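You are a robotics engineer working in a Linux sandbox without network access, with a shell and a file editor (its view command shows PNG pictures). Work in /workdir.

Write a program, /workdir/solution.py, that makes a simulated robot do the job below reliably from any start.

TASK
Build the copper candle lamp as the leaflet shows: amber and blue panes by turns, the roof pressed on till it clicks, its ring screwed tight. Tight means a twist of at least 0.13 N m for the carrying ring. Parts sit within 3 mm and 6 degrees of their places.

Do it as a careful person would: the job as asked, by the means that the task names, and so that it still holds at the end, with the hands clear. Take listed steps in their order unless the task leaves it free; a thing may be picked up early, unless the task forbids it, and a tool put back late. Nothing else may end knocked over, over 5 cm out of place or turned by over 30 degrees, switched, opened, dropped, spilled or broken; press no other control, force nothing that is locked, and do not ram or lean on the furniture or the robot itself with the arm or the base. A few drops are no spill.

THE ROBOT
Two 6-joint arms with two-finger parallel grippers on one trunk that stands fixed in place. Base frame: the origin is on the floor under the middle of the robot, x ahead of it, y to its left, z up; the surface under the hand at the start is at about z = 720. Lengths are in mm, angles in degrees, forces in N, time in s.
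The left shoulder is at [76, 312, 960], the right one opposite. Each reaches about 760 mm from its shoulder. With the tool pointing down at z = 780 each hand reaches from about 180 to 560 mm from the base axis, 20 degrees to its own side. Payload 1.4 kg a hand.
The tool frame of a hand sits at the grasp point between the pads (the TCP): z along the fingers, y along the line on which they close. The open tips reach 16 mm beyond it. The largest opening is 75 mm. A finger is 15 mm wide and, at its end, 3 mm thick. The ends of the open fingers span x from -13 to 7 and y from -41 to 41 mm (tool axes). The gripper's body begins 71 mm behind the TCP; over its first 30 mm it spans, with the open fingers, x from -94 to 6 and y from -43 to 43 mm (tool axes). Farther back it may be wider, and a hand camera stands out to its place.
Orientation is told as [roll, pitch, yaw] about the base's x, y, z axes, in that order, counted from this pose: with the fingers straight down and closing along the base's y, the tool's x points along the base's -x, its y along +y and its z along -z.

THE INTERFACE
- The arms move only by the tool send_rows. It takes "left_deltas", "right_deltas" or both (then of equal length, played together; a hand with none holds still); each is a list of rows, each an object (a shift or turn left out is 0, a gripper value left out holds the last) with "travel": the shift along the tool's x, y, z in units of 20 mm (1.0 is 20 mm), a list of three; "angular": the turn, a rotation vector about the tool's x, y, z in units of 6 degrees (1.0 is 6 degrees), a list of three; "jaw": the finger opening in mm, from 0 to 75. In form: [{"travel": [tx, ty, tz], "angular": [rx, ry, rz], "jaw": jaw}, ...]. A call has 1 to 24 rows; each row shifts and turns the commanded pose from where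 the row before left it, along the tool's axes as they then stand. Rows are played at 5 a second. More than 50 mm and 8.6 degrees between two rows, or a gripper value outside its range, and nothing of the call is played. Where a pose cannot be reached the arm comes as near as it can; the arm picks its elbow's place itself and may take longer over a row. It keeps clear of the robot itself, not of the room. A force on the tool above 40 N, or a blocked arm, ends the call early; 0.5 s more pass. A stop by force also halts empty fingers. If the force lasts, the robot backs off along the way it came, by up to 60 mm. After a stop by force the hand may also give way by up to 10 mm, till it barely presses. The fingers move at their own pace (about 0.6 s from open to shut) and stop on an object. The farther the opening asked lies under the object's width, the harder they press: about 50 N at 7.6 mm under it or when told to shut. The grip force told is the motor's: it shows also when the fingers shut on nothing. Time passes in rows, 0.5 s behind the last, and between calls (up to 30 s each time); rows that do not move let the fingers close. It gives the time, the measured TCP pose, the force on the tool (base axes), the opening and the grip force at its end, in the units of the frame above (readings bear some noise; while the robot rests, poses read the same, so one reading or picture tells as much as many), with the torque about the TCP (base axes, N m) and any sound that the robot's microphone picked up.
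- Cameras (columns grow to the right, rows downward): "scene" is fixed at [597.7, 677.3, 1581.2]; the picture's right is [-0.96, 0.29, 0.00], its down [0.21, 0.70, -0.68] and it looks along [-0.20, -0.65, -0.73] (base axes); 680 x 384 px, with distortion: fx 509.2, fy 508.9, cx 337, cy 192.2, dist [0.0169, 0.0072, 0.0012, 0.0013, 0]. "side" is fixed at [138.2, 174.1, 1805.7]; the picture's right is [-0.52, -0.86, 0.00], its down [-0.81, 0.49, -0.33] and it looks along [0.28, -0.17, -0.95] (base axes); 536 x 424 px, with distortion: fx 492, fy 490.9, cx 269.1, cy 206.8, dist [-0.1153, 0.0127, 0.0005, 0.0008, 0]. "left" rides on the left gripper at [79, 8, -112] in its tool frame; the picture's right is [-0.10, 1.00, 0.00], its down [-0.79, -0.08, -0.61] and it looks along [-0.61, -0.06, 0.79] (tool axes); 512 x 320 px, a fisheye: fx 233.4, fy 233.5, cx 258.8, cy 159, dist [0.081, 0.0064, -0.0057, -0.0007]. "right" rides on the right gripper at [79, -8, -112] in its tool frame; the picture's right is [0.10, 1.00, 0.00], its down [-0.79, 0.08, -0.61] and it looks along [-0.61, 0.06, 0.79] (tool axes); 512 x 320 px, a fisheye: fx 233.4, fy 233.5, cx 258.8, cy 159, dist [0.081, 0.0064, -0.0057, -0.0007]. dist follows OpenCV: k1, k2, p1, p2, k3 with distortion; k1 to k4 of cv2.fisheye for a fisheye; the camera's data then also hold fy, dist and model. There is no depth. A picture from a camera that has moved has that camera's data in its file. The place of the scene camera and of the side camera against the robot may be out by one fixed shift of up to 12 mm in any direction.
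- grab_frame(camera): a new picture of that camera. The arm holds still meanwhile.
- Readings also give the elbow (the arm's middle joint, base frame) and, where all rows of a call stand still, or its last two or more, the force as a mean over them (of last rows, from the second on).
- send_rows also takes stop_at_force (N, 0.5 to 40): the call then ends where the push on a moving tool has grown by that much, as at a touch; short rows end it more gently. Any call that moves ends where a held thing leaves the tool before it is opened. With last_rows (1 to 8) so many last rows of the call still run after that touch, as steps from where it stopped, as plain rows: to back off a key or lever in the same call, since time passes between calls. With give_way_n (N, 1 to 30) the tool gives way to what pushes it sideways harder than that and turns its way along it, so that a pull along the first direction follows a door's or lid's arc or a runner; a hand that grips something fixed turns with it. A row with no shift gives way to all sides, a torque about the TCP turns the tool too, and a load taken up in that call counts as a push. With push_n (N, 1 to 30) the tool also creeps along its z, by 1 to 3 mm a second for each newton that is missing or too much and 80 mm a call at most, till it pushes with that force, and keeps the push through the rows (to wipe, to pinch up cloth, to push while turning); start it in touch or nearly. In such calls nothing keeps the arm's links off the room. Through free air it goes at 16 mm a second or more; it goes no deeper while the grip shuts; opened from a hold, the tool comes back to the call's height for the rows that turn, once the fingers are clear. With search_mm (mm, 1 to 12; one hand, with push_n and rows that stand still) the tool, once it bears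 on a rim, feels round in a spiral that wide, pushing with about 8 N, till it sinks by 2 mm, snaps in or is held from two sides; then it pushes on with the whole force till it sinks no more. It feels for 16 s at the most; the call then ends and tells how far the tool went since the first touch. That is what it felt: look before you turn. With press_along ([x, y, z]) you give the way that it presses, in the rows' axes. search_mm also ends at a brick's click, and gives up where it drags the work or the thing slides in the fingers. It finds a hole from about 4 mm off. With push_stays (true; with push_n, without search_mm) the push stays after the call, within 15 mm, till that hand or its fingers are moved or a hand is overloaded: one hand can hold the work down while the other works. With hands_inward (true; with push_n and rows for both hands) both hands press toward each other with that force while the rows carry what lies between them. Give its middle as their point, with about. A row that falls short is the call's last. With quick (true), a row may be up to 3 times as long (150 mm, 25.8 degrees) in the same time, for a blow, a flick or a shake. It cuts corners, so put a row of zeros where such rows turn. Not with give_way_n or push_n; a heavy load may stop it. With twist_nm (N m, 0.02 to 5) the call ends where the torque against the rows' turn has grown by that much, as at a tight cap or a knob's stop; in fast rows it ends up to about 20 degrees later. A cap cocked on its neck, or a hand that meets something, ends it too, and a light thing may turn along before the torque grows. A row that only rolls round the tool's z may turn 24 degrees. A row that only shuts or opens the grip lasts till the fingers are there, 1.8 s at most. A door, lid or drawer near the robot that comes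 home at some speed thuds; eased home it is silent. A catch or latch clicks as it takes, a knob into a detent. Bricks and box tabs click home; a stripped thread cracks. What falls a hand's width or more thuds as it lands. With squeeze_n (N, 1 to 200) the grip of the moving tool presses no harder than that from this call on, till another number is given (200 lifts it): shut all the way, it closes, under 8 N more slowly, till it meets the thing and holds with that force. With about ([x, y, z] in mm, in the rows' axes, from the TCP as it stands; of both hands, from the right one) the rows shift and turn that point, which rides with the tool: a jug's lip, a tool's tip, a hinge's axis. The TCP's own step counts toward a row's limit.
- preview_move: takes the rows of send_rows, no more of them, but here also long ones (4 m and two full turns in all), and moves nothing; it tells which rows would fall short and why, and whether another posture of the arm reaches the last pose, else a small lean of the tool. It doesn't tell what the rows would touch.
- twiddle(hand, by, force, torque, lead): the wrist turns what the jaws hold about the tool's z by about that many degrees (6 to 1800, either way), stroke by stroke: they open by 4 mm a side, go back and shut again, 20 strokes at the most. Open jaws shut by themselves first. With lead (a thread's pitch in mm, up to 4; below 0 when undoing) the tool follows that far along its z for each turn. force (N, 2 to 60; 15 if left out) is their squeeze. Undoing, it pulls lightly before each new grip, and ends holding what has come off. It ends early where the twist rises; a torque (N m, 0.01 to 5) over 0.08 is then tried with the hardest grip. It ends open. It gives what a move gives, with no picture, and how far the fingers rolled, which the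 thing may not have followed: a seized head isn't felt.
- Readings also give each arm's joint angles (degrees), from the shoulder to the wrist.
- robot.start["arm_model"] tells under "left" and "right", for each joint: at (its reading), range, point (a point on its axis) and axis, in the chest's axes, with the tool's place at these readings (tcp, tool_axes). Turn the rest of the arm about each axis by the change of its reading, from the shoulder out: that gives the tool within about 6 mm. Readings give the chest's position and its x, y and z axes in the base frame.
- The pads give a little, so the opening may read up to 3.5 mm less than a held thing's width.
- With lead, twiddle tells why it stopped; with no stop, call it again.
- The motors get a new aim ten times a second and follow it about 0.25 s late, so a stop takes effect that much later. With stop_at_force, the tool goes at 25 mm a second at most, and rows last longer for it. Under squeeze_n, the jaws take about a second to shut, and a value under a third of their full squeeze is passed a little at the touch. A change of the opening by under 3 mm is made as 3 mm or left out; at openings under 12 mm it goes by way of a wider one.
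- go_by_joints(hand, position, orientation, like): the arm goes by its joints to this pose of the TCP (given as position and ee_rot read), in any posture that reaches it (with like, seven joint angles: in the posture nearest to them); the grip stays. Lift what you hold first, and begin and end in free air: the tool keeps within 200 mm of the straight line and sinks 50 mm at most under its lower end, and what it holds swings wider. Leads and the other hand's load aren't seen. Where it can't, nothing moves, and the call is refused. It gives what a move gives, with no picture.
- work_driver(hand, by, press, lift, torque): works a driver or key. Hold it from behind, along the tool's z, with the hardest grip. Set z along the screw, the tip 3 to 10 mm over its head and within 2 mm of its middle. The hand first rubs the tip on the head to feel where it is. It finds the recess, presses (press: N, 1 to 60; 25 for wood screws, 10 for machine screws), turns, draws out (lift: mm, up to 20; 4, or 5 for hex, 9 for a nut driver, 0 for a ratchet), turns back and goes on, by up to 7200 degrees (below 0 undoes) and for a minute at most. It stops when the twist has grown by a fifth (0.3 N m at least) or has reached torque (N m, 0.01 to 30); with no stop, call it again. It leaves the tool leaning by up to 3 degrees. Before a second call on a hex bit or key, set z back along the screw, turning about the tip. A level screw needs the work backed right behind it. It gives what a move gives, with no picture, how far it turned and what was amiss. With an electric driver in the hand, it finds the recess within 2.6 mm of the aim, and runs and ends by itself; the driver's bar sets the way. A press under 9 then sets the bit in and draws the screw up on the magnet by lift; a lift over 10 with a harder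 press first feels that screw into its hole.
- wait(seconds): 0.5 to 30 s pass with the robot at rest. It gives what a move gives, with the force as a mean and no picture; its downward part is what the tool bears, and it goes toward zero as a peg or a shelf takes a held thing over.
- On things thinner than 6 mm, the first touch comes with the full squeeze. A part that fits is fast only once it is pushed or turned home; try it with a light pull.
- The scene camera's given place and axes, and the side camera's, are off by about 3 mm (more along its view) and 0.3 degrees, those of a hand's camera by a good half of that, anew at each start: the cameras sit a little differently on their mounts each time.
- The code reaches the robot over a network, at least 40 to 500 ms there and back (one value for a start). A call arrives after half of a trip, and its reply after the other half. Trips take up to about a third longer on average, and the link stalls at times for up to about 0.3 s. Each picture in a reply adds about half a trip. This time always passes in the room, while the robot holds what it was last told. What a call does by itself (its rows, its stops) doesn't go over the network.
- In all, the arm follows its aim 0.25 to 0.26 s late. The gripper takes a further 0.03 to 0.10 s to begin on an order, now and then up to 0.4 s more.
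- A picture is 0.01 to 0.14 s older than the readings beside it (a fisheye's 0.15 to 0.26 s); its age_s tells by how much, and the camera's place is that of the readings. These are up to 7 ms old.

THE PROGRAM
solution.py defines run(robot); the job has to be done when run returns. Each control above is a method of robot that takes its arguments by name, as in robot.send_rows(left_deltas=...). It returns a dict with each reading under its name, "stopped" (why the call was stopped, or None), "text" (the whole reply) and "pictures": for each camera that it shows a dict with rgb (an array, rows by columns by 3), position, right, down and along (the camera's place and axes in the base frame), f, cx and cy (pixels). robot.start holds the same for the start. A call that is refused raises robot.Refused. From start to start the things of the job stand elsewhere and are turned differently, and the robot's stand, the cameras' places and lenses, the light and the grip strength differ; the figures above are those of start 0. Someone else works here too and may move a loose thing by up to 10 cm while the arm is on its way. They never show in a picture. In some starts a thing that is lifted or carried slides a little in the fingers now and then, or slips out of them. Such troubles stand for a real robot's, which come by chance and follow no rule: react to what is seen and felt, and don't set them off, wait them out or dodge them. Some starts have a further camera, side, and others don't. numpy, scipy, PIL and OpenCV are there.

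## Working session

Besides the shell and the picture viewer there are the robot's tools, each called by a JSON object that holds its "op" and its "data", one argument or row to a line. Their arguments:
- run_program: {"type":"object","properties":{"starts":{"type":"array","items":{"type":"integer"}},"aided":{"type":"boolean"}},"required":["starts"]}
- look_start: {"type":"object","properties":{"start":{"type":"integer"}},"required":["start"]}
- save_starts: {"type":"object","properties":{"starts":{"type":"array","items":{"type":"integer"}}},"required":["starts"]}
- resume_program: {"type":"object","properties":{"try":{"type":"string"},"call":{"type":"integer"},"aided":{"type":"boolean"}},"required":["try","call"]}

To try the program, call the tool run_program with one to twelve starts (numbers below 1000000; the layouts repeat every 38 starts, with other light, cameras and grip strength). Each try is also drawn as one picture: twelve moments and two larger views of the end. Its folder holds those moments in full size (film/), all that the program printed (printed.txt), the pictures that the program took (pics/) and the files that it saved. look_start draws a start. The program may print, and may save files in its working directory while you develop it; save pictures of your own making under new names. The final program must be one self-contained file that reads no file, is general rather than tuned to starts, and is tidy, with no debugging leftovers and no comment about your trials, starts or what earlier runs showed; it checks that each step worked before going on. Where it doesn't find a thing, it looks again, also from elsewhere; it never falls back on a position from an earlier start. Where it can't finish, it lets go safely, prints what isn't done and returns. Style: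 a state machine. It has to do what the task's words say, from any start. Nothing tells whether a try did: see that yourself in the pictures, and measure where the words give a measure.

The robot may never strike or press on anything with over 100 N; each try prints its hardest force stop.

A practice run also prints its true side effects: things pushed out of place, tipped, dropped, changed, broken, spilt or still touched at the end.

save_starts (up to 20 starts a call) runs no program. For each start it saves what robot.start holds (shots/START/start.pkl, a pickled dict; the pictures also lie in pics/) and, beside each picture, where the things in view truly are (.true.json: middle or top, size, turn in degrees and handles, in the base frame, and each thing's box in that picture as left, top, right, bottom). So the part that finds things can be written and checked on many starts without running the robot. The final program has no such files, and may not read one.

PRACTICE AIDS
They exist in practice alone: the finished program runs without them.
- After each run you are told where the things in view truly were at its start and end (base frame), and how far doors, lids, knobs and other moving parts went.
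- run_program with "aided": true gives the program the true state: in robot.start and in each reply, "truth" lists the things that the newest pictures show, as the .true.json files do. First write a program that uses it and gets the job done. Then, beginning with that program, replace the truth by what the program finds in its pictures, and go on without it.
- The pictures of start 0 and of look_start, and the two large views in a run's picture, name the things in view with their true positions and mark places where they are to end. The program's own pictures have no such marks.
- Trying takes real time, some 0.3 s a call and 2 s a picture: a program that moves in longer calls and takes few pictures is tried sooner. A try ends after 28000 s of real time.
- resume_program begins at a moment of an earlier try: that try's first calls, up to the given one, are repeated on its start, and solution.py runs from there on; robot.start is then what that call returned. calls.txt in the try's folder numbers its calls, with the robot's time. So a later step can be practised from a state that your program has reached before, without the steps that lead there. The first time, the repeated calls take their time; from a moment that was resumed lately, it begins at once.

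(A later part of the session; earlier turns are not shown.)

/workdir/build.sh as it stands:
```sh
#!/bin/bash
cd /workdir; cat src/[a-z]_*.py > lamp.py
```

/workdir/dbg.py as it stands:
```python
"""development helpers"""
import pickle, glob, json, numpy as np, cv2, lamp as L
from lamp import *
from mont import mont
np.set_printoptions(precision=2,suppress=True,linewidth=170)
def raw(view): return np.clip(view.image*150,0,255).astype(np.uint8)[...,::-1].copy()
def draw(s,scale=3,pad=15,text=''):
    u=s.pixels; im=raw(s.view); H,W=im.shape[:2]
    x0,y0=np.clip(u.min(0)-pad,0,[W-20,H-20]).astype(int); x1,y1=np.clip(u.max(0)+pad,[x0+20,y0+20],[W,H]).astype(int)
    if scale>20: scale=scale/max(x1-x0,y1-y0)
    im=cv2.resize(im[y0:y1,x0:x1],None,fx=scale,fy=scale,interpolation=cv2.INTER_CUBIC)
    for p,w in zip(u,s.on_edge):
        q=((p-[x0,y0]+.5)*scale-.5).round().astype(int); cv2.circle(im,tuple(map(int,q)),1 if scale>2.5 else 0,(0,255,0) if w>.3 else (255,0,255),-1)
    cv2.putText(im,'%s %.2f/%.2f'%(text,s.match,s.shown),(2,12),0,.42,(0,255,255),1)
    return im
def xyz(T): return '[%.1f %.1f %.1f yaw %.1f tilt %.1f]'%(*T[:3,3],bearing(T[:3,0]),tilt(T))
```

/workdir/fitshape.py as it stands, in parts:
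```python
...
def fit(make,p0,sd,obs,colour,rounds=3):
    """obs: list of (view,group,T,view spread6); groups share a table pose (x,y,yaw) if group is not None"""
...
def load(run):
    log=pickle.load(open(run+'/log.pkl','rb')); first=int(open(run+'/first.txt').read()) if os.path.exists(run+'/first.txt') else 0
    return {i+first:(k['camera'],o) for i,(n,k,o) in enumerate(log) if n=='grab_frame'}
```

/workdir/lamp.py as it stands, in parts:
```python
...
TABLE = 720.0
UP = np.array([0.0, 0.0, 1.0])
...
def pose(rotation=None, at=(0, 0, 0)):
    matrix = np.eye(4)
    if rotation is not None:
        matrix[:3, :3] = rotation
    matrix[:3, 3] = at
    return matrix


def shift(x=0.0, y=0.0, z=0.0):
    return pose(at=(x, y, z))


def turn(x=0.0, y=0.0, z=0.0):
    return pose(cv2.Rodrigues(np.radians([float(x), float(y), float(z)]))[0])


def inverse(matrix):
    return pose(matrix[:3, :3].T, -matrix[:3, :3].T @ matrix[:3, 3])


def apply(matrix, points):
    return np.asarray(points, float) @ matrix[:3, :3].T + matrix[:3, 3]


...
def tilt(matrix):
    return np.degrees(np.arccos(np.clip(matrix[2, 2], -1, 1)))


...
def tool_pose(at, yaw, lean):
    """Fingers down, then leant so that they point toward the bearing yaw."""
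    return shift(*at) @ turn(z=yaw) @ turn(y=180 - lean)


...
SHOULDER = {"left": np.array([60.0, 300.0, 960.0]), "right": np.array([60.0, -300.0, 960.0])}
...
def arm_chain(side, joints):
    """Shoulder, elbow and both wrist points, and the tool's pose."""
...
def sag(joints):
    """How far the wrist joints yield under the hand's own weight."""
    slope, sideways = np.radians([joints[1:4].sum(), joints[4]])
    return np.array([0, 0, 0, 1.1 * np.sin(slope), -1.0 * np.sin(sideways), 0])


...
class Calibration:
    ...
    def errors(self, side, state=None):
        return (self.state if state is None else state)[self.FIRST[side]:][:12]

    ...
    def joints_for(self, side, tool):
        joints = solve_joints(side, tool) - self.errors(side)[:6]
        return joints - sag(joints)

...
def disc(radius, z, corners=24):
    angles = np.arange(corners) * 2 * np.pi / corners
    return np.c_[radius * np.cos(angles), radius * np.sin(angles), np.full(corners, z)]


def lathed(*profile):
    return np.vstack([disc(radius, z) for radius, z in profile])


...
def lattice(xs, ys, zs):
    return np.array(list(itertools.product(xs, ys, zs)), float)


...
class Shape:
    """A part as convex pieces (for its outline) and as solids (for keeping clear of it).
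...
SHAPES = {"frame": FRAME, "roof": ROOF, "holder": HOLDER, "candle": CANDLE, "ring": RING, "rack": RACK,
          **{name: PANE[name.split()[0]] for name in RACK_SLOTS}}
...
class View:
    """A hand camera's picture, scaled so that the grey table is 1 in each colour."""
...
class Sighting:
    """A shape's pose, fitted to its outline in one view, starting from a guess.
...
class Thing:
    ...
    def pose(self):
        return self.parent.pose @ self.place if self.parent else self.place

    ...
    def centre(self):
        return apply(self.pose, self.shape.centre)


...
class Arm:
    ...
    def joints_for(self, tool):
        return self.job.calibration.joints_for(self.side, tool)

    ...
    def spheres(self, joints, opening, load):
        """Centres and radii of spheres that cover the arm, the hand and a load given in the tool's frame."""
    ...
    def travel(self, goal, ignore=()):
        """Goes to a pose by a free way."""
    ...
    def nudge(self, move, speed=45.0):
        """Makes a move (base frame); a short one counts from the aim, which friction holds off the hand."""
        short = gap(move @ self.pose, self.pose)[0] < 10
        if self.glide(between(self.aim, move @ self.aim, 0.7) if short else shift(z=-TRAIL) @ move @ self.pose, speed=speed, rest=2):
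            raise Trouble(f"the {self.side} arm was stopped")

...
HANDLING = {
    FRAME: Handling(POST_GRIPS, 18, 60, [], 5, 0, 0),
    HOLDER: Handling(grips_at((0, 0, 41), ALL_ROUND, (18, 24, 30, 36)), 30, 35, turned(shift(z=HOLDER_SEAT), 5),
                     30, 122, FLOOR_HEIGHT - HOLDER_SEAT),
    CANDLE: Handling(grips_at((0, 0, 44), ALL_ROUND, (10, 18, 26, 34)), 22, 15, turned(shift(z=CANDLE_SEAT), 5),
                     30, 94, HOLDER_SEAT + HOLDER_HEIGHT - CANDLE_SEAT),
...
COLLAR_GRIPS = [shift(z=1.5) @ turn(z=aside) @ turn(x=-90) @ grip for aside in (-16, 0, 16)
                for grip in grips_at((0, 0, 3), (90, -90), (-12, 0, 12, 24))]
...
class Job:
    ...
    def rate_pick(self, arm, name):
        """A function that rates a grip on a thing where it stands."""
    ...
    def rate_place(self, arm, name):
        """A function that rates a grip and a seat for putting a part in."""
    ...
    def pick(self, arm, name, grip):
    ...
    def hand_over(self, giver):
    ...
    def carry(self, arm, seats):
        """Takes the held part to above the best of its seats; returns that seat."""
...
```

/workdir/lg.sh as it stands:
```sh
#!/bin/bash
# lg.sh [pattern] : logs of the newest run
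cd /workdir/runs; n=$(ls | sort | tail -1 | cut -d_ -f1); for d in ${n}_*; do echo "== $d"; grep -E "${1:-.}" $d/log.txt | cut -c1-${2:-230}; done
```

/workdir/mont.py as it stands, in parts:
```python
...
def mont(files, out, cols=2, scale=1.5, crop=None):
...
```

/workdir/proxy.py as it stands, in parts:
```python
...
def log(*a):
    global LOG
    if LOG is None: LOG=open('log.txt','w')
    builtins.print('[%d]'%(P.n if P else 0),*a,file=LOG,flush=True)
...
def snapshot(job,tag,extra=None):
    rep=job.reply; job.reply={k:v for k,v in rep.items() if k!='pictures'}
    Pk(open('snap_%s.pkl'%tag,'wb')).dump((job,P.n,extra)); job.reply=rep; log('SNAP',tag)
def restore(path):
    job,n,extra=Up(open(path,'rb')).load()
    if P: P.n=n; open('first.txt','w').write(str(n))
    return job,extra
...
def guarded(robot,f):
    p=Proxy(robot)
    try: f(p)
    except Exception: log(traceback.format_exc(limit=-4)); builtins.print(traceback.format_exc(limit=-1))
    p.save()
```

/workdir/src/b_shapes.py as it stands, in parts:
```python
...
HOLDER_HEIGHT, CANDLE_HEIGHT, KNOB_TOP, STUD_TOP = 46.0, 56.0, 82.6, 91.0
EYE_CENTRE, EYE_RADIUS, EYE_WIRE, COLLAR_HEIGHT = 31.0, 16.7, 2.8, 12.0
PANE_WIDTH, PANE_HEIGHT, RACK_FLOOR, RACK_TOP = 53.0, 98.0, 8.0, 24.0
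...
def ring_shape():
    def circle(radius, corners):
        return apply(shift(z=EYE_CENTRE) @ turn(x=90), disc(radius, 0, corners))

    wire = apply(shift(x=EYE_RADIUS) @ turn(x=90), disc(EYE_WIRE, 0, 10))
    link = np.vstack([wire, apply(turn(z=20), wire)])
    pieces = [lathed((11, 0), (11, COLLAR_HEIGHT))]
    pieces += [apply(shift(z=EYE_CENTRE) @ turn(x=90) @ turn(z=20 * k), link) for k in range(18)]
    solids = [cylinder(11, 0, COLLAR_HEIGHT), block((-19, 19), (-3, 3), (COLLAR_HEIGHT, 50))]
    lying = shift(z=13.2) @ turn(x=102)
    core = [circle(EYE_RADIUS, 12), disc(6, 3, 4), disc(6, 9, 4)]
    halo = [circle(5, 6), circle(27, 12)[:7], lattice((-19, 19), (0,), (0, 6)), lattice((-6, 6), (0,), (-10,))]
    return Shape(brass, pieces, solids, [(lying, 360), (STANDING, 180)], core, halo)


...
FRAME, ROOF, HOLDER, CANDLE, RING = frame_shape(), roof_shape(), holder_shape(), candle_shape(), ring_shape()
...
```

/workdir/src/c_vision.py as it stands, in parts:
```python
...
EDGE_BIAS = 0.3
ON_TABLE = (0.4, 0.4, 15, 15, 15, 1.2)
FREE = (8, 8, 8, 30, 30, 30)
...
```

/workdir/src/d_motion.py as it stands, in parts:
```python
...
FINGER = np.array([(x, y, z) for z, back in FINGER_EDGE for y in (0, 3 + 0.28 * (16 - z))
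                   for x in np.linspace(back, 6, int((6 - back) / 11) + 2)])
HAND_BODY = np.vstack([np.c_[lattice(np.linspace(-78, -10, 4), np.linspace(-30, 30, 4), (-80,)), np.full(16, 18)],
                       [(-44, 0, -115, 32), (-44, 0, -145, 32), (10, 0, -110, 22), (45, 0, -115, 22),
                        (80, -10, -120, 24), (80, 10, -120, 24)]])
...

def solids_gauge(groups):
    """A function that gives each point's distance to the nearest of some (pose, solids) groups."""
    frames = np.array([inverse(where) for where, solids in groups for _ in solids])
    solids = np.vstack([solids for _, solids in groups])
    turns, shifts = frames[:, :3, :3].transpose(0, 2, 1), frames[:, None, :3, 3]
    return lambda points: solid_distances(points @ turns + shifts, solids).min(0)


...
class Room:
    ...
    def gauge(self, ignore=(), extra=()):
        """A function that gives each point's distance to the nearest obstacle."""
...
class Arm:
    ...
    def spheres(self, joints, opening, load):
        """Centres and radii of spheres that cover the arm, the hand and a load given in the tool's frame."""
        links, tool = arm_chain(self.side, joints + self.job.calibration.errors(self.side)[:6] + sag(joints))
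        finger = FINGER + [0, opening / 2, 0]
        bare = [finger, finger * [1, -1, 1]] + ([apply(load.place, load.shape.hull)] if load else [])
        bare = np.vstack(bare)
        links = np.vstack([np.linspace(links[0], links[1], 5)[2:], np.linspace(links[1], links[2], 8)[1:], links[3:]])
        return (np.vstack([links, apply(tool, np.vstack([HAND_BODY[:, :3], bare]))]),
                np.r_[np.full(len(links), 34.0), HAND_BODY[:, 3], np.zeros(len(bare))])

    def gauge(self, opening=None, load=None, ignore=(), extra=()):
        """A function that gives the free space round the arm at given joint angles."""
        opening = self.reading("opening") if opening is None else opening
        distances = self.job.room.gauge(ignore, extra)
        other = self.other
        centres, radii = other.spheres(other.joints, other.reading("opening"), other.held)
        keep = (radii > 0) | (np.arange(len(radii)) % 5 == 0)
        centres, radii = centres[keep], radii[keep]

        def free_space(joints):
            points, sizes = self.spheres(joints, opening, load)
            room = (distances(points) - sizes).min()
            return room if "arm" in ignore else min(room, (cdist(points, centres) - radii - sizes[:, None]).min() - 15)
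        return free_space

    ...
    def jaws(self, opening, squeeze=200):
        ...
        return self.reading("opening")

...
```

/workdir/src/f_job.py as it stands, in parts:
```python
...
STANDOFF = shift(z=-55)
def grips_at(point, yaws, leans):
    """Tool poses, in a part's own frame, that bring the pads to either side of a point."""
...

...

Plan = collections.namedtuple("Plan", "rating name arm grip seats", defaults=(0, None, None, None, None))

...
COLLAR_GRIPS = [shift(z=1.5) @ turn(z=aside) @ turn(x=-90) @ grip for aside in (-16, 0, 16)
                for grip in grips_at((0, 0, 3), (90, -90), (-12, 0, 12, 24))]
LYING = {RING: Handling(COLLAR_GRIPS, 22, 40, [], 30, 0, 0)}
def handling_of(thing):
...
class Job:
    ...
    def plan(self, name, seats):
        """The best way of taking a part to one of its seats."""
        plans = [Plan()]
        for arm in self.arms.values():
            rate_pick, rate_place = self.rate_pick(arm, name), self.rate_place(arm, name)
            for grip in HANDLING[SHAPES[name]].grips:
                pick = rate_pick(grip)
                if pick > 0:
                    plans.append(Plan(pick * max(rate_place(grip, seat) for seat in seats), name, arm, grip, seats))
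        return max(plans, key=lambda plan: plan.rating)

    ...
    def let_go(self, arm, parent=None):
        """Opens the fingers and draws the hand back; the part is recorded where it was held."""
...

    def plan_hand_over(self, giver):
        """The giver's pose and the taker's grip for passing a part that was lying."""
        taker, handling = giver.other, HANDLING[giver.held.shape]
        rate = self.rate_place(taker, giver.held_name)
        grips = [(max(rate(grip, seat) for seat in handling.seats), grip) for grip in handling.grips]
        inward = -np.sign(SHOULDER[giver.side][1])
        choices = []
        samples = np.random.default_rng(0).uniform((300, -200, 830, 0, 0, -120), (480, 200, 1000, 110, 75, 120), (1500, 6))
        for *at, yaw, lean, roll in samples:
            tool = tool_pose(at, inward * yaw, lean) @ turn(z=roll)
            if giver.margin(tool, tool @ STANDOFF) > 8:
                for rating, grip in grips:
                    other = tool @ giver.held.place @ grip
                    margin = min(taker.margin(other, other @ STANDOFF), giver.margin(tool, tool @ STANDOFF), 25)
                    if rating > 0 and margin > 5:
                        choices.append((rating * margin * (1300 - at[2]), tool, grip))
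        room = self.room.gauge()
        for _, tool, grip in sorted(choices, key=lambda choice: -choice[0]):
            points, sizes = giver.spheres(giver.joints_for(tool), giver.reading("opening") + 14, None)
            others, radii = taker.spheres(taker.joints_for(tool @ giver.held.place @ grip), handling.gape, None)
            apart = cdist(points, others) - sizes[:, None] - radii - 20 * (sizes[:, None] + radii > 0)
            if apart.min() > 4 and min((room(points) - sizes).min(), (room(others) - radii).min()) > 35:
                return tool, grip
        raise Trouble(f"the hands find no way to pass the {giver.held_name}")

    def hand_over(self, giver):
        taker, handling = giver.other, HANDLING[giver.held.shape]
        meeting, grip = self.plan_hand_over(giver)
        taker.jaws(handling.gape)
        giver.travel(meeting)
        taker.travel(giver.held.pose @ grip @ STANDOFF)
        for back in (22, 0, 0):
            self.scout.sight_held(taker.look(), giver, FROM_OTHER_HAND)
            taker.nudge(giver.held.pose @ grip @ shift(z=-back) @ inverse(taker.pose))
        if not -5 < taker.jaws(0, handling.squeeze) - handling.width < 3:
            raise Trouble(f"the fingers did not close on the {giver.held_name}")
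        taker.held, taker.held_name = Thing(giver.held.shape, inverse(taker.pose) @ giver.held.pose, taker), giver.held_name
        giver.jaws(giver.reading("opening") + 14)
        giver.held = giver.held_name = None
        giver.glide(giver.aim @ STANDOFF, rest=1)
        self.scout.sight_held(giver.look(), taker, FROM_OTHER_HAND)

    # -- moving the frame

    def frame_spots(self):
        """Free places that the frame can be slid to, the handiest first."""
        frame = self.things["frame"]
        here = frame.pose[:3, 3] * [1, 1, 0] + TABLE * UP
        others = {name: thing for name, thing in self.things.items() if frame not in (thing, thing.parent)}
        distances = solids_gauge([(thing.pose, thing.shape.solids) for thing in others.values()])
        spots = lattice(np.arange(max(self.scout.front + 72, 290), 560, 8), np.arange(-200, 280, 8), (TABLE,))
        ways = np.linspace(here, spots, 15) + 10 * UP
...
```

{"op": "resume_program", "data": {
  "try": "018_start0",
  "call": 328,
  "aided": true
}}

```text
start 0: the program ran to its end; ended at 523 s after 27 calls; force stops 0; side effects: none; picture: runs/019_start0/film.png
truly, at the start (base frame, mm): copper frame middle [460.0, -56.0, 780.0], turned -146.0 degrees; candle holder middle [440.0, -229.0, 743.0], turned 93.0 degrees; short candle middle [370.0, 97.0, 750.0], turned 65.0 degrees; amber pane middle [509.0, 236.0, 777.0], turned -113.0 degrees; blue pane middle [474.0, 157.0, 777.0], turned -113.0 degrees; amber pane middle [520.0, 137.0, 777.0], turned -113.0 degrees; blue pane middle [554.0, 216.0, 777.0], turned -113.0 degrees; amber pane middle [600.0, 196.0, 777.0], turned -113.0 degrees; blue pane middle [566.0, 117.0, 777.0], turned -113.0 degrees; copper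 roof middle [572.0, -253.0, 765.0], turned -90.0 degrees; carrying ring middle [460.0, -386.0, 728.0], turned 161.0 degrees; button peg middle [440.0, 440.0, 748.0], turned 180.0 degrees; button peg middle [490.0, 440.0, 748.0], turned 180.0 degrees; cedar rail middle [545.0, 440.0, 801.0], turned -90.0 degrees; drilled stile middle [390.0, 700.0, 738.0], turned -90.0 degrees; rail rack middle [525.0, 440.0, 733.0], turned -90.0 degrees
truly, at the end (base frame, mm): copper frame middle [379.0, 44.0, 780.0], turned -129.0 degrees; candle holder middle [380.0, 44.0, 756.0], turned 100.0 degrees; amber pane middle [430.0, 64.0, 789.0], turned -69.0 degrees; blue pane middle [329.0, 25.0, 789.0], turned -69.0 degrees; amber pane middle [370.0, -9.0, 789.0], turned 171.0 degrees; blue pane middle [388.0, 97.0, 789.0], turned 171.0 degrees; amber pane middle [337.0, 78.0, 789.0], turned -129.0 degrees; blue pane middle [421.0, 10.0, 789.0], turned -129.0 degrees; copper roof middle [379.0, 44.0, 877.0], turned -69.0 degrees; carrying ring middle [460.0, -386.0, 728.0], turned 161.0 degrees; button peg middle [440.0, 440.0, 748.0], turned 180.0 degrees; button peg middle [490.0, 440.0, 748.0], turned 180.0 degrees; cedar rail middle [545.0, 440.0, 801.0], turned -90.0 degrees; rail rack middle [525.0, 440.0, 733.0], turned -90.0 degrees; cedar rail middle [605.0, 440.0, 801.0], turned -90.0 degrees; pane rack middle [537.0, 176.0, 732.0], turned -113.0 degrees
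```

```bash
cd /workdir && ./lg.sh
```

```text
== 019_start0
[331] [371.4 -411.1 891.3 yaw 113.5 tilt 132.7]
[333] [494.0 -221.1 819.8 yaw -6.3 tilt 102.6]
[335] [354.8 -286.8 845.1 yaw 53.1 tilt 112.1]
[337] [301.9 -390.3 818.6 yaw 97.9 tilt 102.7]
[339] [397.9 -367.8 903.2 yaw 85.3 tilt 141.1]
[341] [416.3 -246.2 844.0 yaw 23.9 tilt 112.5]
[343] [343.8 -354.9 869.4 yaw 83.3 tilt 122.1]
[344]   jaws right 20 -> 19.8 N 0.1
[346] [441.0 -320.8 750.4 yaw -180.0 tilt 179.7] [440.3, -323.9, 752.0] [0.2, -0.3, 1.5]
[347] 744 [440.5 -320.3 745.9 yaw -180.0 tilt 179.9] [439.8, -323.4, 747.5] [-1.3, -0.3, 1.9]
[348] 741 [440.6 -320.4 742.7 yaw -179.9 tilt 179.9] [439.9, -323.7, 744.3] [-1.4, 0.0, 1.0]
[349] 738 [441.3 -320.4 740.1 yaw -179.9 tilt 179.7] [440.6, -323.6, 741.7] [0.4, 1.1, 1.4]
[350] 735 [441.2 -320.4 736.9 yaw -179.9 tilt 179.8] [440.5, -324.0, 738.5] [-0.3, 0.2, 1.5]
[351] 732 [440.9 -320.4 733.7 yaw -179.9 tilt 179.9] [440.2, -323.8, 735.3] [1.0, -0.7, 4.0]
[352] 729 [440.8 -320.4 733.2 yaw -179.9 tilt 179.9] [440.1, -323.5, 734.8] [-2.1, -1.1, 7.1]
[353] 726 [440.6 -320.2 732.7 yaw -179.9 tilt 179.8] [439.9, -323.3, 734.3] [-1.9, 0.3, 11.4]
[354] 723 [440.2 -320.2 732.1 yaw -179.9 tilt 179.7] [439.5, -323.3, 733.7] [-1.3, 0.5, 16.1]
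```

```bash
cd /workdir && cat > t25.py <<'E'
from fitshape import *
j,_=restore('runs/018_start0/snap_roofed.pkl'); T=shift(z=-2)@j.things['ring'].pose
obs=[]
for run in ('runs/018_start0','runs/019_start0'):
    for n,(side,o) in load(run).items():
        if n<329: continue
        v=View(side,o['pictures'][side],j.calibration); s=Sighting(v,RING,T,(1,1,3,3,3,3),(6,4,3))
        obs.append((v,'g',T,np.array([.7,.7,.5,1.2,1.2,1])))
def make(p):
    cr,ch,ec,er,ew=p
    wire = apply(shift(x=er) @ turn(x=90), disc(ew, 0, 12)); link = np.vstack([wire, apply(turn(z=20), wire)])
    return [lathed((cr, 0), (cr, ch))]+[apply(shift(z=ec) @ turn(x=90) @ turn(z=20 * k), link) for k in range(18)]
p,P_=fit(make,[10.5,12,30,16,2.7],np.array([2,2,3,2,1]),obs,brass,4)
sh=Shape(brass,make(p),[]); ims=[draw(Sighting(o[0],sh,T,(.01,)*6,(2,)),260) for o,T in zip(obs,P_)]
for T in P_: print(xyz(T))
mont(ims,'tmp/m.png',5,1)
E
python3 t25.py
```

```text
0 cost 758 of 1417 [10.6 11.6 29.7 16.2  2.8]
1 cost 632 of 1453 [10.6 11.4 30.3 16.2  2.9]
2 cost 592 of 1449 [10.7 11.5 30.3 16.2  2.9]
3 cost 598 of 1451 [10.7 11.6 30.2 16.2  2.9]
sd [0.04 0.15 0.09 0.05 0.02]
[453.4 -405.7 730.9 yaw 162.0 tilt 102.5]
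[453.5 -405.9 729.4 yaw 162.3 tilt 102.4]
[455.0 -406.1 731.6 yaw 161.8 tilt 102.3]
[453.9 -404.4 732.5 yaw 162.3 tilt 102.9]
[453.6 -407.7 733.2 yaw 161.5 tilt 103.4]
[453.3 -407.8 731.4 yaw 162.2 tilt 102.9]
[456.1 -406.2 729.1 yaw 163.2 tilt 102.2]
[454.7 -405.0 733.1 yaw 161.6 tilt 103.2]
[455.2 -407.5 731.2 yaw 162.3 tilt 103.2]
```

View /workdir/tmp/m.png

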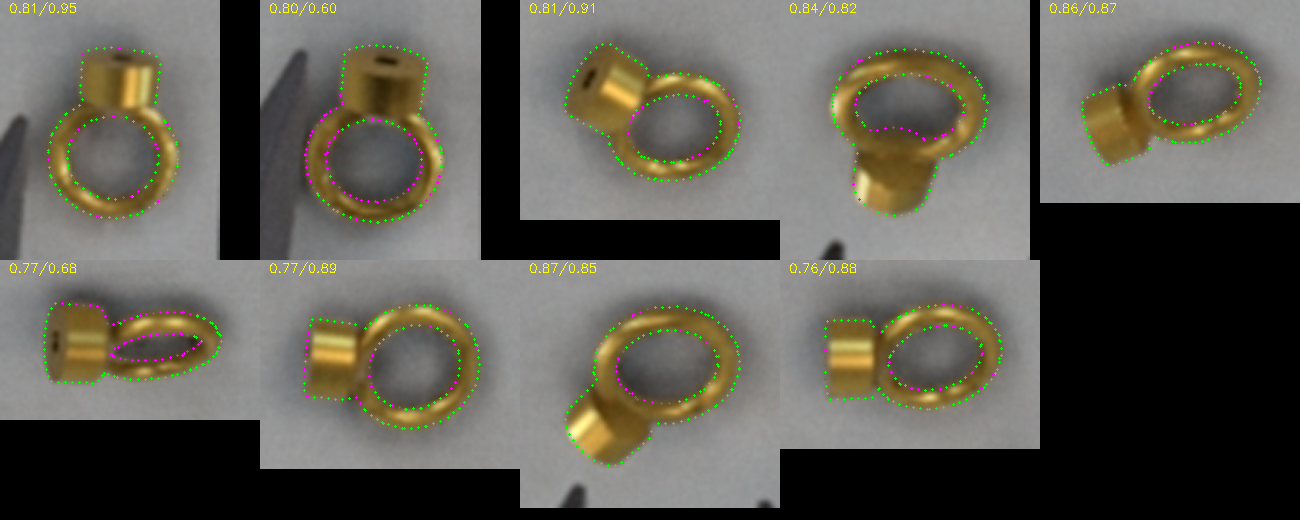

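```bash
cd /workdir && sed -i 's/EYE_CENTRE, EYE_RADIUS, EYE_WIRE, COLLAR_HEIGHT = 31.0, 16.7, 2.8, 12.0/EYE_CENTRE, EYE_RADIUS, EYE_WIRE, COLLAR_HEIGHT = 30.2, 16.1, 2.9, 11.6/; s/pieces = \[lathed((11, 0), (11, COLLAR_HEIGHT))\]/pieces = [lathed((10.7, 0), (10.7, COLLAR_HEIGHT))]/; s/lying = shift(z=13.2) @ turn(x=102)/lying = shift(z=13) @ turn(x=102.5)/' src/b_shapes.py && sed -i 's/ON_TABLE = (0.4, 0.4, 15, 15, 15, 1.2)/ON_TABLE = (0.4, 0.4, 15, 15, 15, 1.6)/' src/c_vision.py && ./build.sh && cat > solution.py <<'E'
import sys; sys.path.insert(0,'/workdir')
from proxy import *
def go(p):
  j,_=restore('/workdir/runs/018_start0/snap_roofed.pkl'); arm=j.arms['right']
  rate=j.rate_pick(arm,'ring'); g=max(COLLAR_GRIPS,key=rate); log('RATE',rate(g))
  j.pick(arm,'ring',g); snapshot(j,'ringpicked')
  t=time.time(); j.hand_over(arm); snapshot(j,'handed'); arm=arm.other
  seat=j.carry(arm,HANDLING[RING].seats); log(xyz(arm.pose),arm.joints); snapshot(j,'over',seat)
def run(robot): guarded(robot,go)
E
```

```text
(no output)
```

{"op": "resume_program", "data": {
  "try": "018_start0",
  "call": 328,
  "aided": true
}}

```text
start 0: the program ran to its end; ended at 495 s after 13 calls; force stops 0; side effects: tl ring is still touched; picture: runs/020_start0/film.png
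truly, at the start (base frame, mm): copper frame middle [460.0, -56.0, 780.0], turned -146.0 degrees; candle holder middle [440.0, -229.0, 743.0], turned 93.0 degrees; short candle middle [370.0, 97.0, 750.0], turned 65.0 degrees; amber pane middle [509.0, 236.0, 777.0], turned -113.0 degrees; blue pane middle [474.0, 157.0, 777.0], turned -113.0 degrees; amber pane middle [520.0, 137.0, 777.0], turned -113.0 degrees; blue pane middle [554.0, 216.0, 777.0], turned -113.0 degrees; amber pane middle [600.0, 196.0, 777.0], turned -113.0 degrees; blue pane middle [566.0, 117.0, 777.0], turned -113.0 degrees; copper roof middle [572.0, -253.0, 765.0], turned -90.0 degrees; carrying ring middle [460.0, -386.0, 728.0], turned 161.0 degrees; button peg middle [440.0, 440.0, 748.0], turned 180.0 degrees; button peg middle [490.0, 440.0, 748.0], turned 180.0 degrees; cedar rail middle [545.0, 440.0, 801.0], turned -90.0 degrees; drilled stile middle [390.0, 700.0, 738.0], turned -90.0 degrees; rail rack middle [525.0, 440.0, 733.0], turned -90.0 degrees
truly, at the end (base frame, mm): copper frame middle [379.0, 44.0, 780.0], turned -129.0 degrees; candle holder middle [380.0, 44.0, 756.0], turned 100.0 degrees; short candle middle [380.0, 44.0, 791.0], turned 64.0 degrees; amber pane middle [430.0, 64.0, 789.0], turned -69.0 degrees; blue pane middle [329.0, 25.0, 789.0], turned -69.0 degrees; amber pane middle [370.0, -9.0, 789.0], turned 171.0 degrees; blue pane middle [388.0, 97.0, 789.0], turned 171.0 degrees; amber pane middle [337.0, 78.0, 789.0], turned -129.0 degrees; blue pane middle [421.0, 10.0, 789.0], turned -129.0 degrees; copper roof middle [379.0, 44.0, 877.0], turned -69.0 degrees; carrying ring middle [460.0, -385.0, 754.0], turned 158.0 degrees; button peg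 middle [440.0, 440.0, 748.0], turned 180.0 degrees; button peg middle [490.0, 440.0, 748.0], turned 180.0 degrees; cedar rail middle [545.0, 440.0, 801.0], turned -90.0 degrees; rail rack middle [525.0, 440.0, 733.0], turned -90.0 degrees; cedar rail middle [605.0, 440.0, 801.0], turned -90.0 degrees
Traceback (most recent call last):
  File "/workdir/lamp.py", line 1298, in plan_hand_over
    raise Trouble(f"the hands find no way to pass the {giver.held_name}")
lamp.Trouble: the hands find no way to pass the ring
```

```bash
cd /workdir && ./lg.sh
```

```text
== 020_start0
[328] RATE 0.5675315015998625
[330]   jaws right 42 -> 41.8 N 0.2
[332]   see ring 0.82/0.96 [453.4 -405.2 732.3 yaw 161.9 tilt 102.0] [460.0, -386.0, 728.0] y161.0 t102
[334]   see ring 0.78/0.63 [453.8 -405.1 730.3 yaw 162.7 tilt 102.1] [460.0, -386.0, 728.0] y161.0 t102
[336]   see ring 0.72/0.38 [454.2 -404.2 729.2 yaw 162.9 tilt 102.1] [460.0, -386.0, 728.0] y161.0 t102
[338]   see ring 0.88/0.32 [453.7 -404.4 729.3 yaw 161.6 tilt 102.1] [460.0, -386.0, 728.0] y161.0 t102
[339]   jaws right 0 -> 21.3 N 38.3
[341]   see held ring 0.79/0.43 ('grip', array([-27.8,  -0.6,   3.7]), 'tilt 102.0') 
[341] SNAP ringpicked
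[341] Traceback (most recent call last):
  File "/workdir/proxy.py", line 83, in guarded
    try: f(p)
         ~^^^
  File "solution.py", line 7, in go
    t=time.time(); j.hand_over(arm); snapshot(j,'handed'); arm=arm.other
                   ~~~~~~~~~~~^^^^^
  File "/workdir/lamp.py", line 1302, in hand_over
    meeting, grip = self.plan_hand_over(giver)
                    ~~~~~~~~~~~~~~~~~~~^^^^^^^
  File "/workdir/lamp.py", line 1298, in plan_hand_over
    raise Trouble(f"the hands find no way to pass the {giver.held_name}")
lamp.Trouble: the hands find no way to pass the ring
```

```bash
cd /workdir && cat > t26.py <<'E'
from proxy import *
j,_=restore('runs/020_start0/snap_ringpicked.pkl'); giver=j.arms['right']; taker=giver.other; h=HANDLING[RING]
rate=j.rate_place(taker,'ring'); print([round(max(rate(g,s) for s in h.seats),2) for g in h.grips])
print(inverse(giver.held.place).round(2))
for grip in h.grips:
    tool=tool_pose((350,-50,950),60,45)
    points,sizes=giver.spheres(giver.joints_for(tool),35,None); points=apply(inverse(tool),points)[11:]; sizes=sizes[11:]
    others=apply(giver.held.place@grip,apply(inverse(taker.pose),taker.spheres(taker.joints,h.gape,None)[0]))[11:]; radii=sizes
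    apart = cdist(points, others) - sizes[:, None] - radii - 20 * (sizes[:, None] + radii > 0)
    a,b=np.unravel_index(apart.argmin(),apart.shape); print(apart.min().round(1),points[a],others[b],sizes[a],radii[b])
E
python3 t26.py
```

```text
[np.float64(0.42), np.float64(0.74), np.float64(0.96), np.float64(0.97), np.float64(0.99), np.float64(0.42), np.float64(0.74), np.float64(0.96), np.float64(0.97), np.float64(0.99)]
[[-0.02  1.   -0.01 -0.  ]
 [ 0.21 -0.   -0.98  9.47]
 [-0.98 -0.03 -0.21 -1.9 ]
 [ 0.    0.    0.    1.  ]]
-13.4 [-93.97  17.5  -49.99] [-116.59   26.38  -46.52] 0.0 18.0
-15.2 [-93.96 -17.5  -49.99] [-115.56  -11.48  -46.13] 0.0 18.0
-16.9 [-93.96 -17.5  -49.99] [-112.52  -26.37  -45.41] 0.0 18.0
-23.6 [-93.96 -38.98 -49.99] [-106.99  -40.49  -44.14] 0.0 18.0
-20.9 [-93.96 -38.98 -49.99] [-99.15 -53.41 -42.38] 0.0 18.0
-15.6 [-93.96 -38.98 -49.99] [-115.14  -32.93  -45.95] 0.0 18.0
-12.5 [-93.96 -17.5  -49.99] [-119.26  -17.48  -46.92] 0.0 18.0
-17.7 [-93.97  17.5  -49.99] [-113.65   19.97  -45.85] 0.0 18.0
-21.6 [-93.97  38.98 -49.99] [-108.82   34.36  -44.86] 0.0 18.0
-24.6 [-93.97  38.98 -49.99] [-101.62   47.68  -43.35] 0.0 18.0
```

```bash
cd /workdir && python3 - <<'E'
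p='src/d_motion.py'; s=open(p).read()
s=s.replace('''def solids_gauge(groups):''','''def hand_spheres(tool, opening, load=None):
    """Centres and radii of spheres that cover a hand and its load."""
    finger = FINGER + [0, opening / 2, 0]
    bare = np.vstack([finger, finger * [1, -1, 1]] + ([apply(load.place, load.shape.hull)] if load else []))
    return apply(tool, np.vstack([HAND_BODY[:, :3], bare])), np.r_[HAND_BODY[:, 3], np.zeros(len(bare))]


def spheres_apart(one, other):
    """The gap between two sets of spheres; all but the fingers are to keep some room to spare."""
    sizes = one[1][:, None] + other[1]
    return (cdist(one[0], other[0]) - sizes - 12 * (sizes > 0)).min()


def solids_gauge(groups):''')
old=s[s.index('        """Centres and radii of spheres that cover the arm, the hand'):s.index('    def gauge(self, opening=None')]
s=s.replace(old,'''        """Centres and radii of spheres that cover the arm, its hand and the load."""
        links, tool = arm_chain(self.side, joints + self.job.calibration.errors(self.side)[:6] + sag(joints))
        links = np.vstack([np.linspace(links[0], links[1], 5)[2:], np.linspace(links[1], links[2], 8)[1:], links[3:]])
        centres, radii = hand_spheres(tool, opening, load)
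        return np.vstack([links, centres]), np.r_[np.full(len(links), 34.0), radii]

''')
open(p,'w').write(s)
p='src/f_job.py'; s=open(p).read()
old=s[s.index('    def plan_hand_over(self, giver):'):s.index('        taker.jaws(handling.gape)')]
s=s.replace(old,'''    def plan_meeting(self, giver, grip, lying, handling, takes):
        """The giver's pose and the taker's grip for passing a part from hand to hand; None if there are none."""
        taker, hand = giver.other, hand_spheres(grip, lying.width + 14)
        takes = [(rating, take) for rating, take in takes if spheres_apart(hand, hand_spheres(take, handling.gape)) > 4]
        inward, choices = -np.sign(SHOULDER[giver.side][1]), []
        for *at, yaw, lean, roll in MEETINGS if takes else ():
            tool = tool_pose(at, inward * yaw, lean) @ turn(z=roll)
            margin = min(giver.margin(tool, tool @ STANDOFF), 25)
            for rating, take in takes if margin > 8 else ():
                other = tool @ inverse(grip) @ take
                choices.append((rating * min(margin, taker.margin(other, other @ STANDOFF) - 3) * (1300 - at[2]), tool, take))
        distances = self.room.gauge()
        for score, tool, take in sorted(choices, key=lambda choice: -choice[0]):
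            both = [giver.spheres(giver.joints_for(tool), lying.width + 14, None),
                    taker.spheres(taker.joints_for(tool @ inverse(grip) @ take), handling.gape, None)]
            if score > 0 and spheres_apart(*both) > 3 and all((distances(centres) - radii).min() > 35 for centres, radii in both):
                return tool, take
        return None

    def plan_passing(self, name, seats):
        """A way of picking up a lying part and passing it to the hand that puts it in."""
        lying, handling = LYING[SHAPES[name]], HANDLING[SHAPES[name]]
        picks, takes = [], {}
        for arm in self.arms.values():
            rate_pick, rate_place = self.rate_pick(arm, name), self.rate_place(arm.other, name)
            takes[arm] = [(max(rate_place(grip, seat) for seat in seats), grip) for grip in handling.grips]
            takes[arm] = [(rating, grip) for rating, grip in takes[arm] if rating > 0]
            if takes[arm]:
                picks += [Plan(rate_pick(grip) * max(each for each, _ in takes[arm]), name, arm, grip, seats) for grip in lying.grips]
        for plan in sorted(picks, key=lambda plan: -plan.rating):
            meeting = plan.rating > 0 and self.plan_meeting(plan.arm, plan.grip, lying, handling, takes[plan.arm])
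            if meeting:
                return plan._replace(meeting=meeting)
        return Plan()

    def hand_over(self, giver, meeting, grip):
        taker, handling = giver.other, HANDLING[giver.held.shape]
''')
s=s.replace('''"rating name arm grip seats", defaults=(0, None, None, None, None))''','''"rating name arm grip seats meeting", defaults=(0,) + (None,) * 5)''')
s=s.replace("grips_at((0, 0, 3), (90, -90), (-12, 0, 12, 24))]","grips_at((0, 0, 3), (90, -90), (-24, -12, 0, 12, 24))]\nMEETINGS = np.random.default_rng(0).uniform((300, -200, 830, 0, 0, -120), (480, 200, 1000, 110, 75, 120), (1500, 6))")
s=s.replace('''        """The best way of taking a part to one of its seats."""
''','''        """The best way of taking a part to one of its seats."""
        if tilt(self.things[name].pose) > 45:
            return self.plan_passing(name, seats)
''')
open(p,'w').write(s)
E
./build.sh; cat > t26.py <<'E'
from proxy import *
j,_=restore('runs/018_start0/snap_roofed.pkl')
for a in j.arms.values(): pass
base=j.things['ring'].pose
for (x,y) in ((460,-386),(506,-136),(262,-221),(381,-24),(493,-388)):
  out=[]
  for yaw in range(0,360,45):
    j.things['ring'].pose=shift(x,y,720)@turn(z=yaw)@RING.rests[0][0]@shift(*-RING.centre*[1,0,1])
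    t=time.time(); p=j.plan('ring',HANDLING[RING].seats)
    out.append('%.2f%s/%.0fs'%(p.rating,p.arm.side[0] if p.arm else '-',time.time()-t))
  print(x,y,*out, xyz(p.meeting[0]) if p.meeting else '')
E
python3 t26.py
```

```text
460 -386 0.79r/1s 0.83r/1s 0.94r/1s 0.53r/1s 0.28r/1s 0.37r/1s 0.94r/1s 0.75r/1s [361.2 -194.7 988.4 yaw 115.6 tilt 116.8]
506 -136 0.80r/1s 0.87r/1s 0.86r/1s 0.87r/1s 0.87r/1s 0.81r/1s 0.86r/1s 0.86r/1s [361.2 -194.7 988.4 yaw 115.6 tilt 116.8]
262 -221 0.89r/1s 0.86r/1s 0.37r/1s 0.90r/1s 0.88r/1s 0.89r/1s 0.93r/1s 0.93r/1s [361.2 -194.7 988.4 yaw 115.6 tilt 116.8]
381 -24 0.00-/0s 0.00-/0s 0.00-/0s 0.00-/0s 0.00-/0s 0.52r/1s 0.00-/0s 0.00-/0s 
493 -388 0.79r/1s 0.73r/1s 0.94r/1s 0.53r/1s 0.28r/1s 0.37r/1s 0.86r/1s 0.59r/1s [361.2 -194.7 988.4 yaw 115.6 tilt 116.8]
```

```bash
cd /workdir && cat > solution.py <<'E'
import sys; sys.path.insert(0,'/workdir')
from proxy import *
def go(p):
  j,_=restore('/workdir/runs/018_start0/snap_roofed.pkl')
  plan=j.plan('ring',HANDLING[RING].seats); arm=plan.arm; log(plan.rating,xyz(plan.grip),[xyz(x) for x in plan.meeting])
  j.pick(arm,'ring',plan.grip); snapshot(j,'ringpicked')
  j.hand_over(arm,*plan.meeting); snapshot(j,'handed'); arm=arm.other
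  seat=j.carry(arm,HANDLING[RING].seats); log(xyz(arm.pose),arm.joints); snapshot(j,'over',seat)
def run(robot): guarded(robot,go)
E
```

```text
(no output)
```

{"op": "resume_program", "data": {
  "try": "018_start0",
  "call": 328,
  "aided": true
}}

```text
start 0: the program ran to its end; ended at 477 s after 0 calls; force stops 0; side effects: none; picture: runs/021_start0/film.png
truly, at the start (base frame, mm): copper frame middle [460.0, -56.0, 780.0], turned -146.0 degrees; candle holder middle [440.0, -229.0, 743.0], turned 93.0 degrees; short candle middle [370.0, 97.0, 750.0], turned 65.0 degrees; amber pane middle [509.0, 236.0, 777.0], turned -113.0 degrees; blue pane middle [474.0, 157.0, 777.0], turned -113.0 degrees; amber pane middle [520.0, 137.0, 777.0], turned -113.0 degrees; blue pane middle [554.0, 216.0, 777.0], turned -113.0 degrees; amber pane middle [600.0, 196.0, 777.0], turned -113.0 degrees; blue pane middle [566.0, 117.0, 777.0], turned -113.0 degrees; copper roof middle [572.0, -253.0, 765.0], turned -90.0 degrees; carrying ring middle [460.0, -386.0, 728.0], turned 161.0 degrees; button peg middle [440.0, 440.0, 748.0], turned 180.0 degrees; button peg middle [490.0, 440.0, 748.0], turned 180.0 degrees; cedar rail middle [545.0, 440.0, 801.0], turned -90.0 degrees; drilled stile middle [390.0, 700.0, 738.0], turned -90.0 degrees; rail rack middle [525.0, 440.0, 733.0], turned -90.0 degrees
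truly, at the end (base frame, mm): copper frame middle [379.0, 44.0, 780.0], turned -129.0 degrees; candle holder middle [380.0, 44.0, 756.0], turned 100.0 degrees; amber pane middle [430.0, 64.0, 789.0], turned -69.0 degrees; blue pane middle [329.0, 25.0, 789.0], turned -69.0 degrees; amber pane middle [370.0, -9.0, 789.0], turned 171.0 degrees; blue pane middle [388.0, 97.0, 789.0], turned 171.0 degrees; amber pane middle [337.0, 78.0, 789.0], turned -129.0 degrees; blue pane middle [421.0, 10.0, 789.0], turned -129.0 degrees; copper roof middle [379.0, 44.0, 877.0], turned -69.0 degrees; carrying ring middle [460.0, -386.0, 728.0], turned 161.0 degrees; pane rack middle [537.0, 176.0, 732.0], turned -113.0 degrees; button peg middle [440.0, 440.0, 748.0], turned 180.0 degrees; button peg middle [490.0, 440.0, 748.0], turned 180.0 degrees; cedar rail middle [545.0, 440.0, 801.0], turned -90.0 degrees; rail rack middle [525.0, 440.0, 733.0], turned -90.0 degrees; cedar rail middle [605.0, 440.0, 801.0], turned -90.0 degrees
Traceback (most recent call last):
  File "/workdir/dbg.py", line 16, in xyz
    def xyz(T): return '[%.1f %.1f %.1f yaw %.1f tilt %.1f]'%(*T[:3,3],bearing(T[:3,0]),tilt(T))
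                                                               ~^^^^^^
TypeError: 'NoneType' object is not subscriptable
```

```bash
cd /workdir && ./lg.sh
```

```text
== 021_start0
[328] Traceback (most recent call last):
  File "/workdir/proxy.py", line 83, in guarded
    try: f(p)
         ~^^^
  File "solution.py", line 5, in go
    plan=j.plan('ring',HANDLING[RING].seats); arm=plan.arm; log(plan.rating,xyz(plan.grip),[xyz(x) for x in plan.meeting])
                                                                            ~~~^^^^^^^^^^^
  File "/workdir/dbg.py", line 16, in xyz
    def xyz(T): return '[%.1f %.1f %.1f yaw %.1f tilt %.1f]'%(*T[:3,3],bearing(T[:3,0]),tilt(T))
                                                               ~^^^^^^
TypeError: 'NoneType' object is not subscriptable
```

```bash
cd /workdir && cat > t27.py <<'E'
from proxy import *
j,_=restore('runs/018_start0/snap_roofed.pkl'); arm=j.arms['right']; rate=j.rate_pick(arm,'ring'); h=HANDLING[RING]
print(j.room.right,xyz(j.things['ring'].pose))
for (aside,yaw,lean),g in zip(itertools.product((-16,0,16),(90,-90),(-24,-12,0,12,24)),COLLAR_GRIPS):
    T=j.things['ring'].pose@g
    print(aside,yaw,lean,'%.2f'%rate(g),arm.joints_for(T).round(0),'%.0f'%arm.gauge(42,ignore=('ring','arm'))(arm.joints_for(T)),[int(spheres_apart(hand_spheres(g,36),hand_spheres(t,h.gape))) for t in h.grips[:5]] if aside==0 else '')
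E
python3 t27.py
```

```text
-465.51624304442896 [455.2 -403.9 733.2 yaw 162.4 tilt 102.0]
-16 90 -24 -52.85 [-27.  41. 113.  13.  16.  79.] -45 
-16 90 -12 -31.17 [-22.  38. 116.  10.   2.  84.] -30 
-16 90 0 -16.46 [-16.  36. 117.  10. -12.  90.] -15 
-16 90 12 -3.22 [-10.  38. 116.  13. -25.  96.] -2 
-16 90 24 -3.86 [ -5.  41. 112.  19. -38. 104.] -3 
-16 -90 -24 -4.64 [  4.  54.  99.  26. -39. -65.] -4 
-16 -90 -12 -1.63 [  1.  47. 107.  18. -27. -72.] -1 
-16 -90 0 -6.18 [ -4.  41. 113.  13. -15. -78.] -5 
-16 -90 12 -34.59 [ -9.  38. 116.  10.  -1. -83.] -34 
-16 -90 24 -67.01 [-15.  36. 117.  10.  13. -89.] -59 
0 90 -24 -62.58 [-26.  49.  95.  38.  13.  83.] -51 [18, 18, 19, 20, 21]
0 90 -12 -37.02 [-21.  46.  96.  38.   1.  88.] -36 [18, 18, 18, 19, 21]
0 90 0 -23.82 [-16.  46.  96.  39. -11.  93.] -23 [17, 17, 17, 18, 20]
0 90 12 -7.41 [-11.  47.  93.  43. -23.  99.] -6 [14, 14, 15, 16, 18]
0 90 24 0.17 [ -6.  51.  89.  49. -35. 106.] 3 [1, 1, 1, 1, 1]
0 -90 -24 0.54 [  2.  63.  78.  54. -33. -64.] 6 [-20, -20, -21, -23, -21]
0 -90 -12 0.57 [ -1.  56.  86.  46. -22. -70.] 6 [-6, -6, -10, -15, -14]
0 -90 0 -16.68 [ -5.  51.  91.  41. -11. -75.] -16 [7, 9, 9, 6, 4]
0 -90 12 -43.59 [-10.  47.  95.  38.   1. -80.] -43 [11, 11, 13, 13, 12]
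0 -90 24 -77.93 [-15.  46.  96.  37.  13. -85.] -66 [12, 13, 14, 15, 16]
16 90 -24 -81.83 [-26.  61.  72.  64.  12.  87.] -65 
16 90 -12 -48.79 [-21.  60.  71.  65.   1.  92.] -43 
16 90 0 -31.10 [-17.  61.  69.  68. -10.  96.] -30 
16 90 12 -16.30 [-12.  63.  65.  72. -21. 101.] -15 
16 90 24 -7.24 [ -8.  68.  59.  79. -31. 107.] -3 
16 -90 -24 -17.81 [  1.  78.  49.  82. -27. -64.] -4 
16 -90 -12 -2.48 [ -3.  71.  57.  75. -17. -70.] -1 
16 -90 0 -28.94 [ -7.  66.  63.  70.  -7. -74.] -28 
16 -90 12 -58.93 [-11.  62.  67.  67.   4. -79.] -53 
16 -90 24 -90.69 [-16.  60.  70.  65.  14. -83.] -74 
```

```bash
cd /workdir && python3 - <<'E'
p='src/f_job.py'; s=open(p).read()
s=s.replace("(-24, -12, 0, 12, 24))]","range(-36, 37, 12))]")
s=s.replace('''    # -- moving the frame
''','''    # -- moving things to handier places

    def plan_move(self, name, seats):
        """The arm, grip and place for setting a part down where it is handier; None if there is none."""
        thing = self.things[name]
        here, grips = thing.pose, handling_of(thing).grips
        distances = solids_gauge([(other.pose, other.shape.solids) for other in self.scout.others(name)])
        spots = lattice(np.arange(max(self.scout.front + 45, 280), 520, 30), np.arange(self.room.right + 130, 300, 30), (TABLE,))
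        spots = spots[distances(spots + 10 * UP) > 45 + np.ptp(thing.shape.hull[:, 0]) / 2]
        picks = [(arm, grip, rating) for arm in self.arms.values()
                 for grip, rating in zip(grips, map(self.rate_pick(arm, name), grips)) if rating > 0]
        chance, best = np.random.default_rng(0), (0, None)
        for spot in chance.permutation(spots)[:25] if picks else ():
            thing.pose = shift(*spot[:2]) @ turn(z=chance.uniform(-90, 90)) @ shift(*-thing.centre[:2]) @ thing.pose
            rates = {arm: self.rate_pick(arm, name) for arm in self.arms.values()}
            rating, arm, grip = max(((rating * rates[arm](grip), arm, grip) for arm, grip, rating in picks), key=lambda each: each[0])
            if rating > best[0]:
                best = max(best, (rating * self.plan(name, seats).rating, (arm, grip, thing.pose)), key=lambda each: each[0])
            thing.pose = here
        return best[1]

    def set_down(self, arm, where):
        arm.travel(shift(z=30) @ where @ inverse(arm.held.place))
        arm.nudge(shift(z=-2) @ where @ inverse(arm.held.pose))
        self.let_go(arm)

''')
open(p,'w').write(s)
E
./build.sh; cat > solution.py <<'E'
import sys; sys.path.insert(0,'/workdir')
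from proxy import *
def go(p):
  j,_=restore('/workdir/runs/018_start0/snap_roofed.pkl'); seats=HANDLING[RING].seats
  plan=j.plan('ring',seats)
  if plan.rating<=0:
    t=time.time(); arm,grip,spot=j.plan_move('ring',seats); log('MOVE',xyz(spot),time.time()-t); j.pick(arm,'ring',grip); j.set_down(arm,spot); plan=j.plan('ring',seats)
  arm=plan.arm; log(plan.rating,xyz(plan.grip),[xyz(x) for x in plan.meeting])
  j.pick(arm,'ring',plan.grip); snapshot(j,'ringpicked',plan)
  j.hand_over(arm,*plan.meeting); snapshot(j,'handed'); arm=arm.other
  seat=j.carry(arm,HANDLING[RING].seats); log(xyz(arm.pose),arm.joints); snapshot(j,'over',seat)
def run(robot): guarded(robot,go)
E
```

```text
(no output)
```

{"op": "resume_program", "data": {
  "try": "018_start0",
  "call": 328,
  "aided": true
}}

```text
start 0: the program ran to its end; ended at 553 s after 43 calls; force stops 0; side effects: tl ring is still touched; picture: runs/022_start0/film.png
truly, at the start (base frame, mm): copper frame middle [460.0, -56.0, 780.0], turned -146.0 degrees; candle holder middle [440.0, -229.0, 743.0], turned 93.0 degrees; short candle middle [370.0, 97.0, 750.0], turned 65.0 degrees; amber pane middle [509.0, 236.0, 777.0], turned -113.0 degrees; blue pane middle [474.0, 157.0, 777.0], turned -113.0 degrees; amber pane middle [520.0, 137.0, 777.0], turned -113.0 degrees; blue pane middle [554.0, 216.0, 777.0], turned -113.0 degrees; amber pane middle [600.0, 196.0, 777.0], turned -113.0 degrees; blue pane middle [566.0, 117.0, 777.0], turned -113.0 degrees; copper roof middle [572.0, -253.0, 765.0], turned -90.0 degrees; carrying ring middle [460.0, -386.0, 728.0], turned 161.0 degrees; button peg middle [440.0, 440.0, 748.0], turned 180.0 degrees; button peg middle [490.0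, 440.0, 748.0], turned 180.0 degrees; cedar rail middle [545.0, 440.0, 801.0], turned -90.0 degrees; drilled stile middle [390.0, 700.0, 738.0], turned -90.0 degrees; rail rack middle [525.0, 440.0, 733.0], turned -90.0 degrees
truly, at the end (base frame, mm): copper frame middle [379.0, 44.0, 780.0], turned -129.0 degrees; candle holder middle [380.0, 44.0, 756.0], turned 100.0 degrees; short candle middle [380.0, 44.0, 791.0], turned 64.0 degrees; amber pane middle [430.0, 64.0, 789.0], turned -69.0 degrees; blue pane middle [329.0, 25.0, 789.0], turned -69.0 degrees; amber pane middle [370.0, -9.0, 789.0], turned 171.0 degrees; blue pane middle [388.0, 97.0, 789.0], turned 171.0 degrees; amber pane middle [337.0, 78.0, 789.0], turned -129.0 degrees; blue pane middle [421.0, 10.0, 789.0], turned -129.0 degrees; copper roof middle [379.0, 44.0, 877.0], turned -69.0 degrees; carrying ring middle [376.0, 50.0, 967.0], turned 171.0 degrees; pane rack middle [537.0, 176.0, 732.0], turned -113.0 degrees; candle lamp leaflet middle [764.0, -36.0, 853.0], turned -89.0 degrees
```

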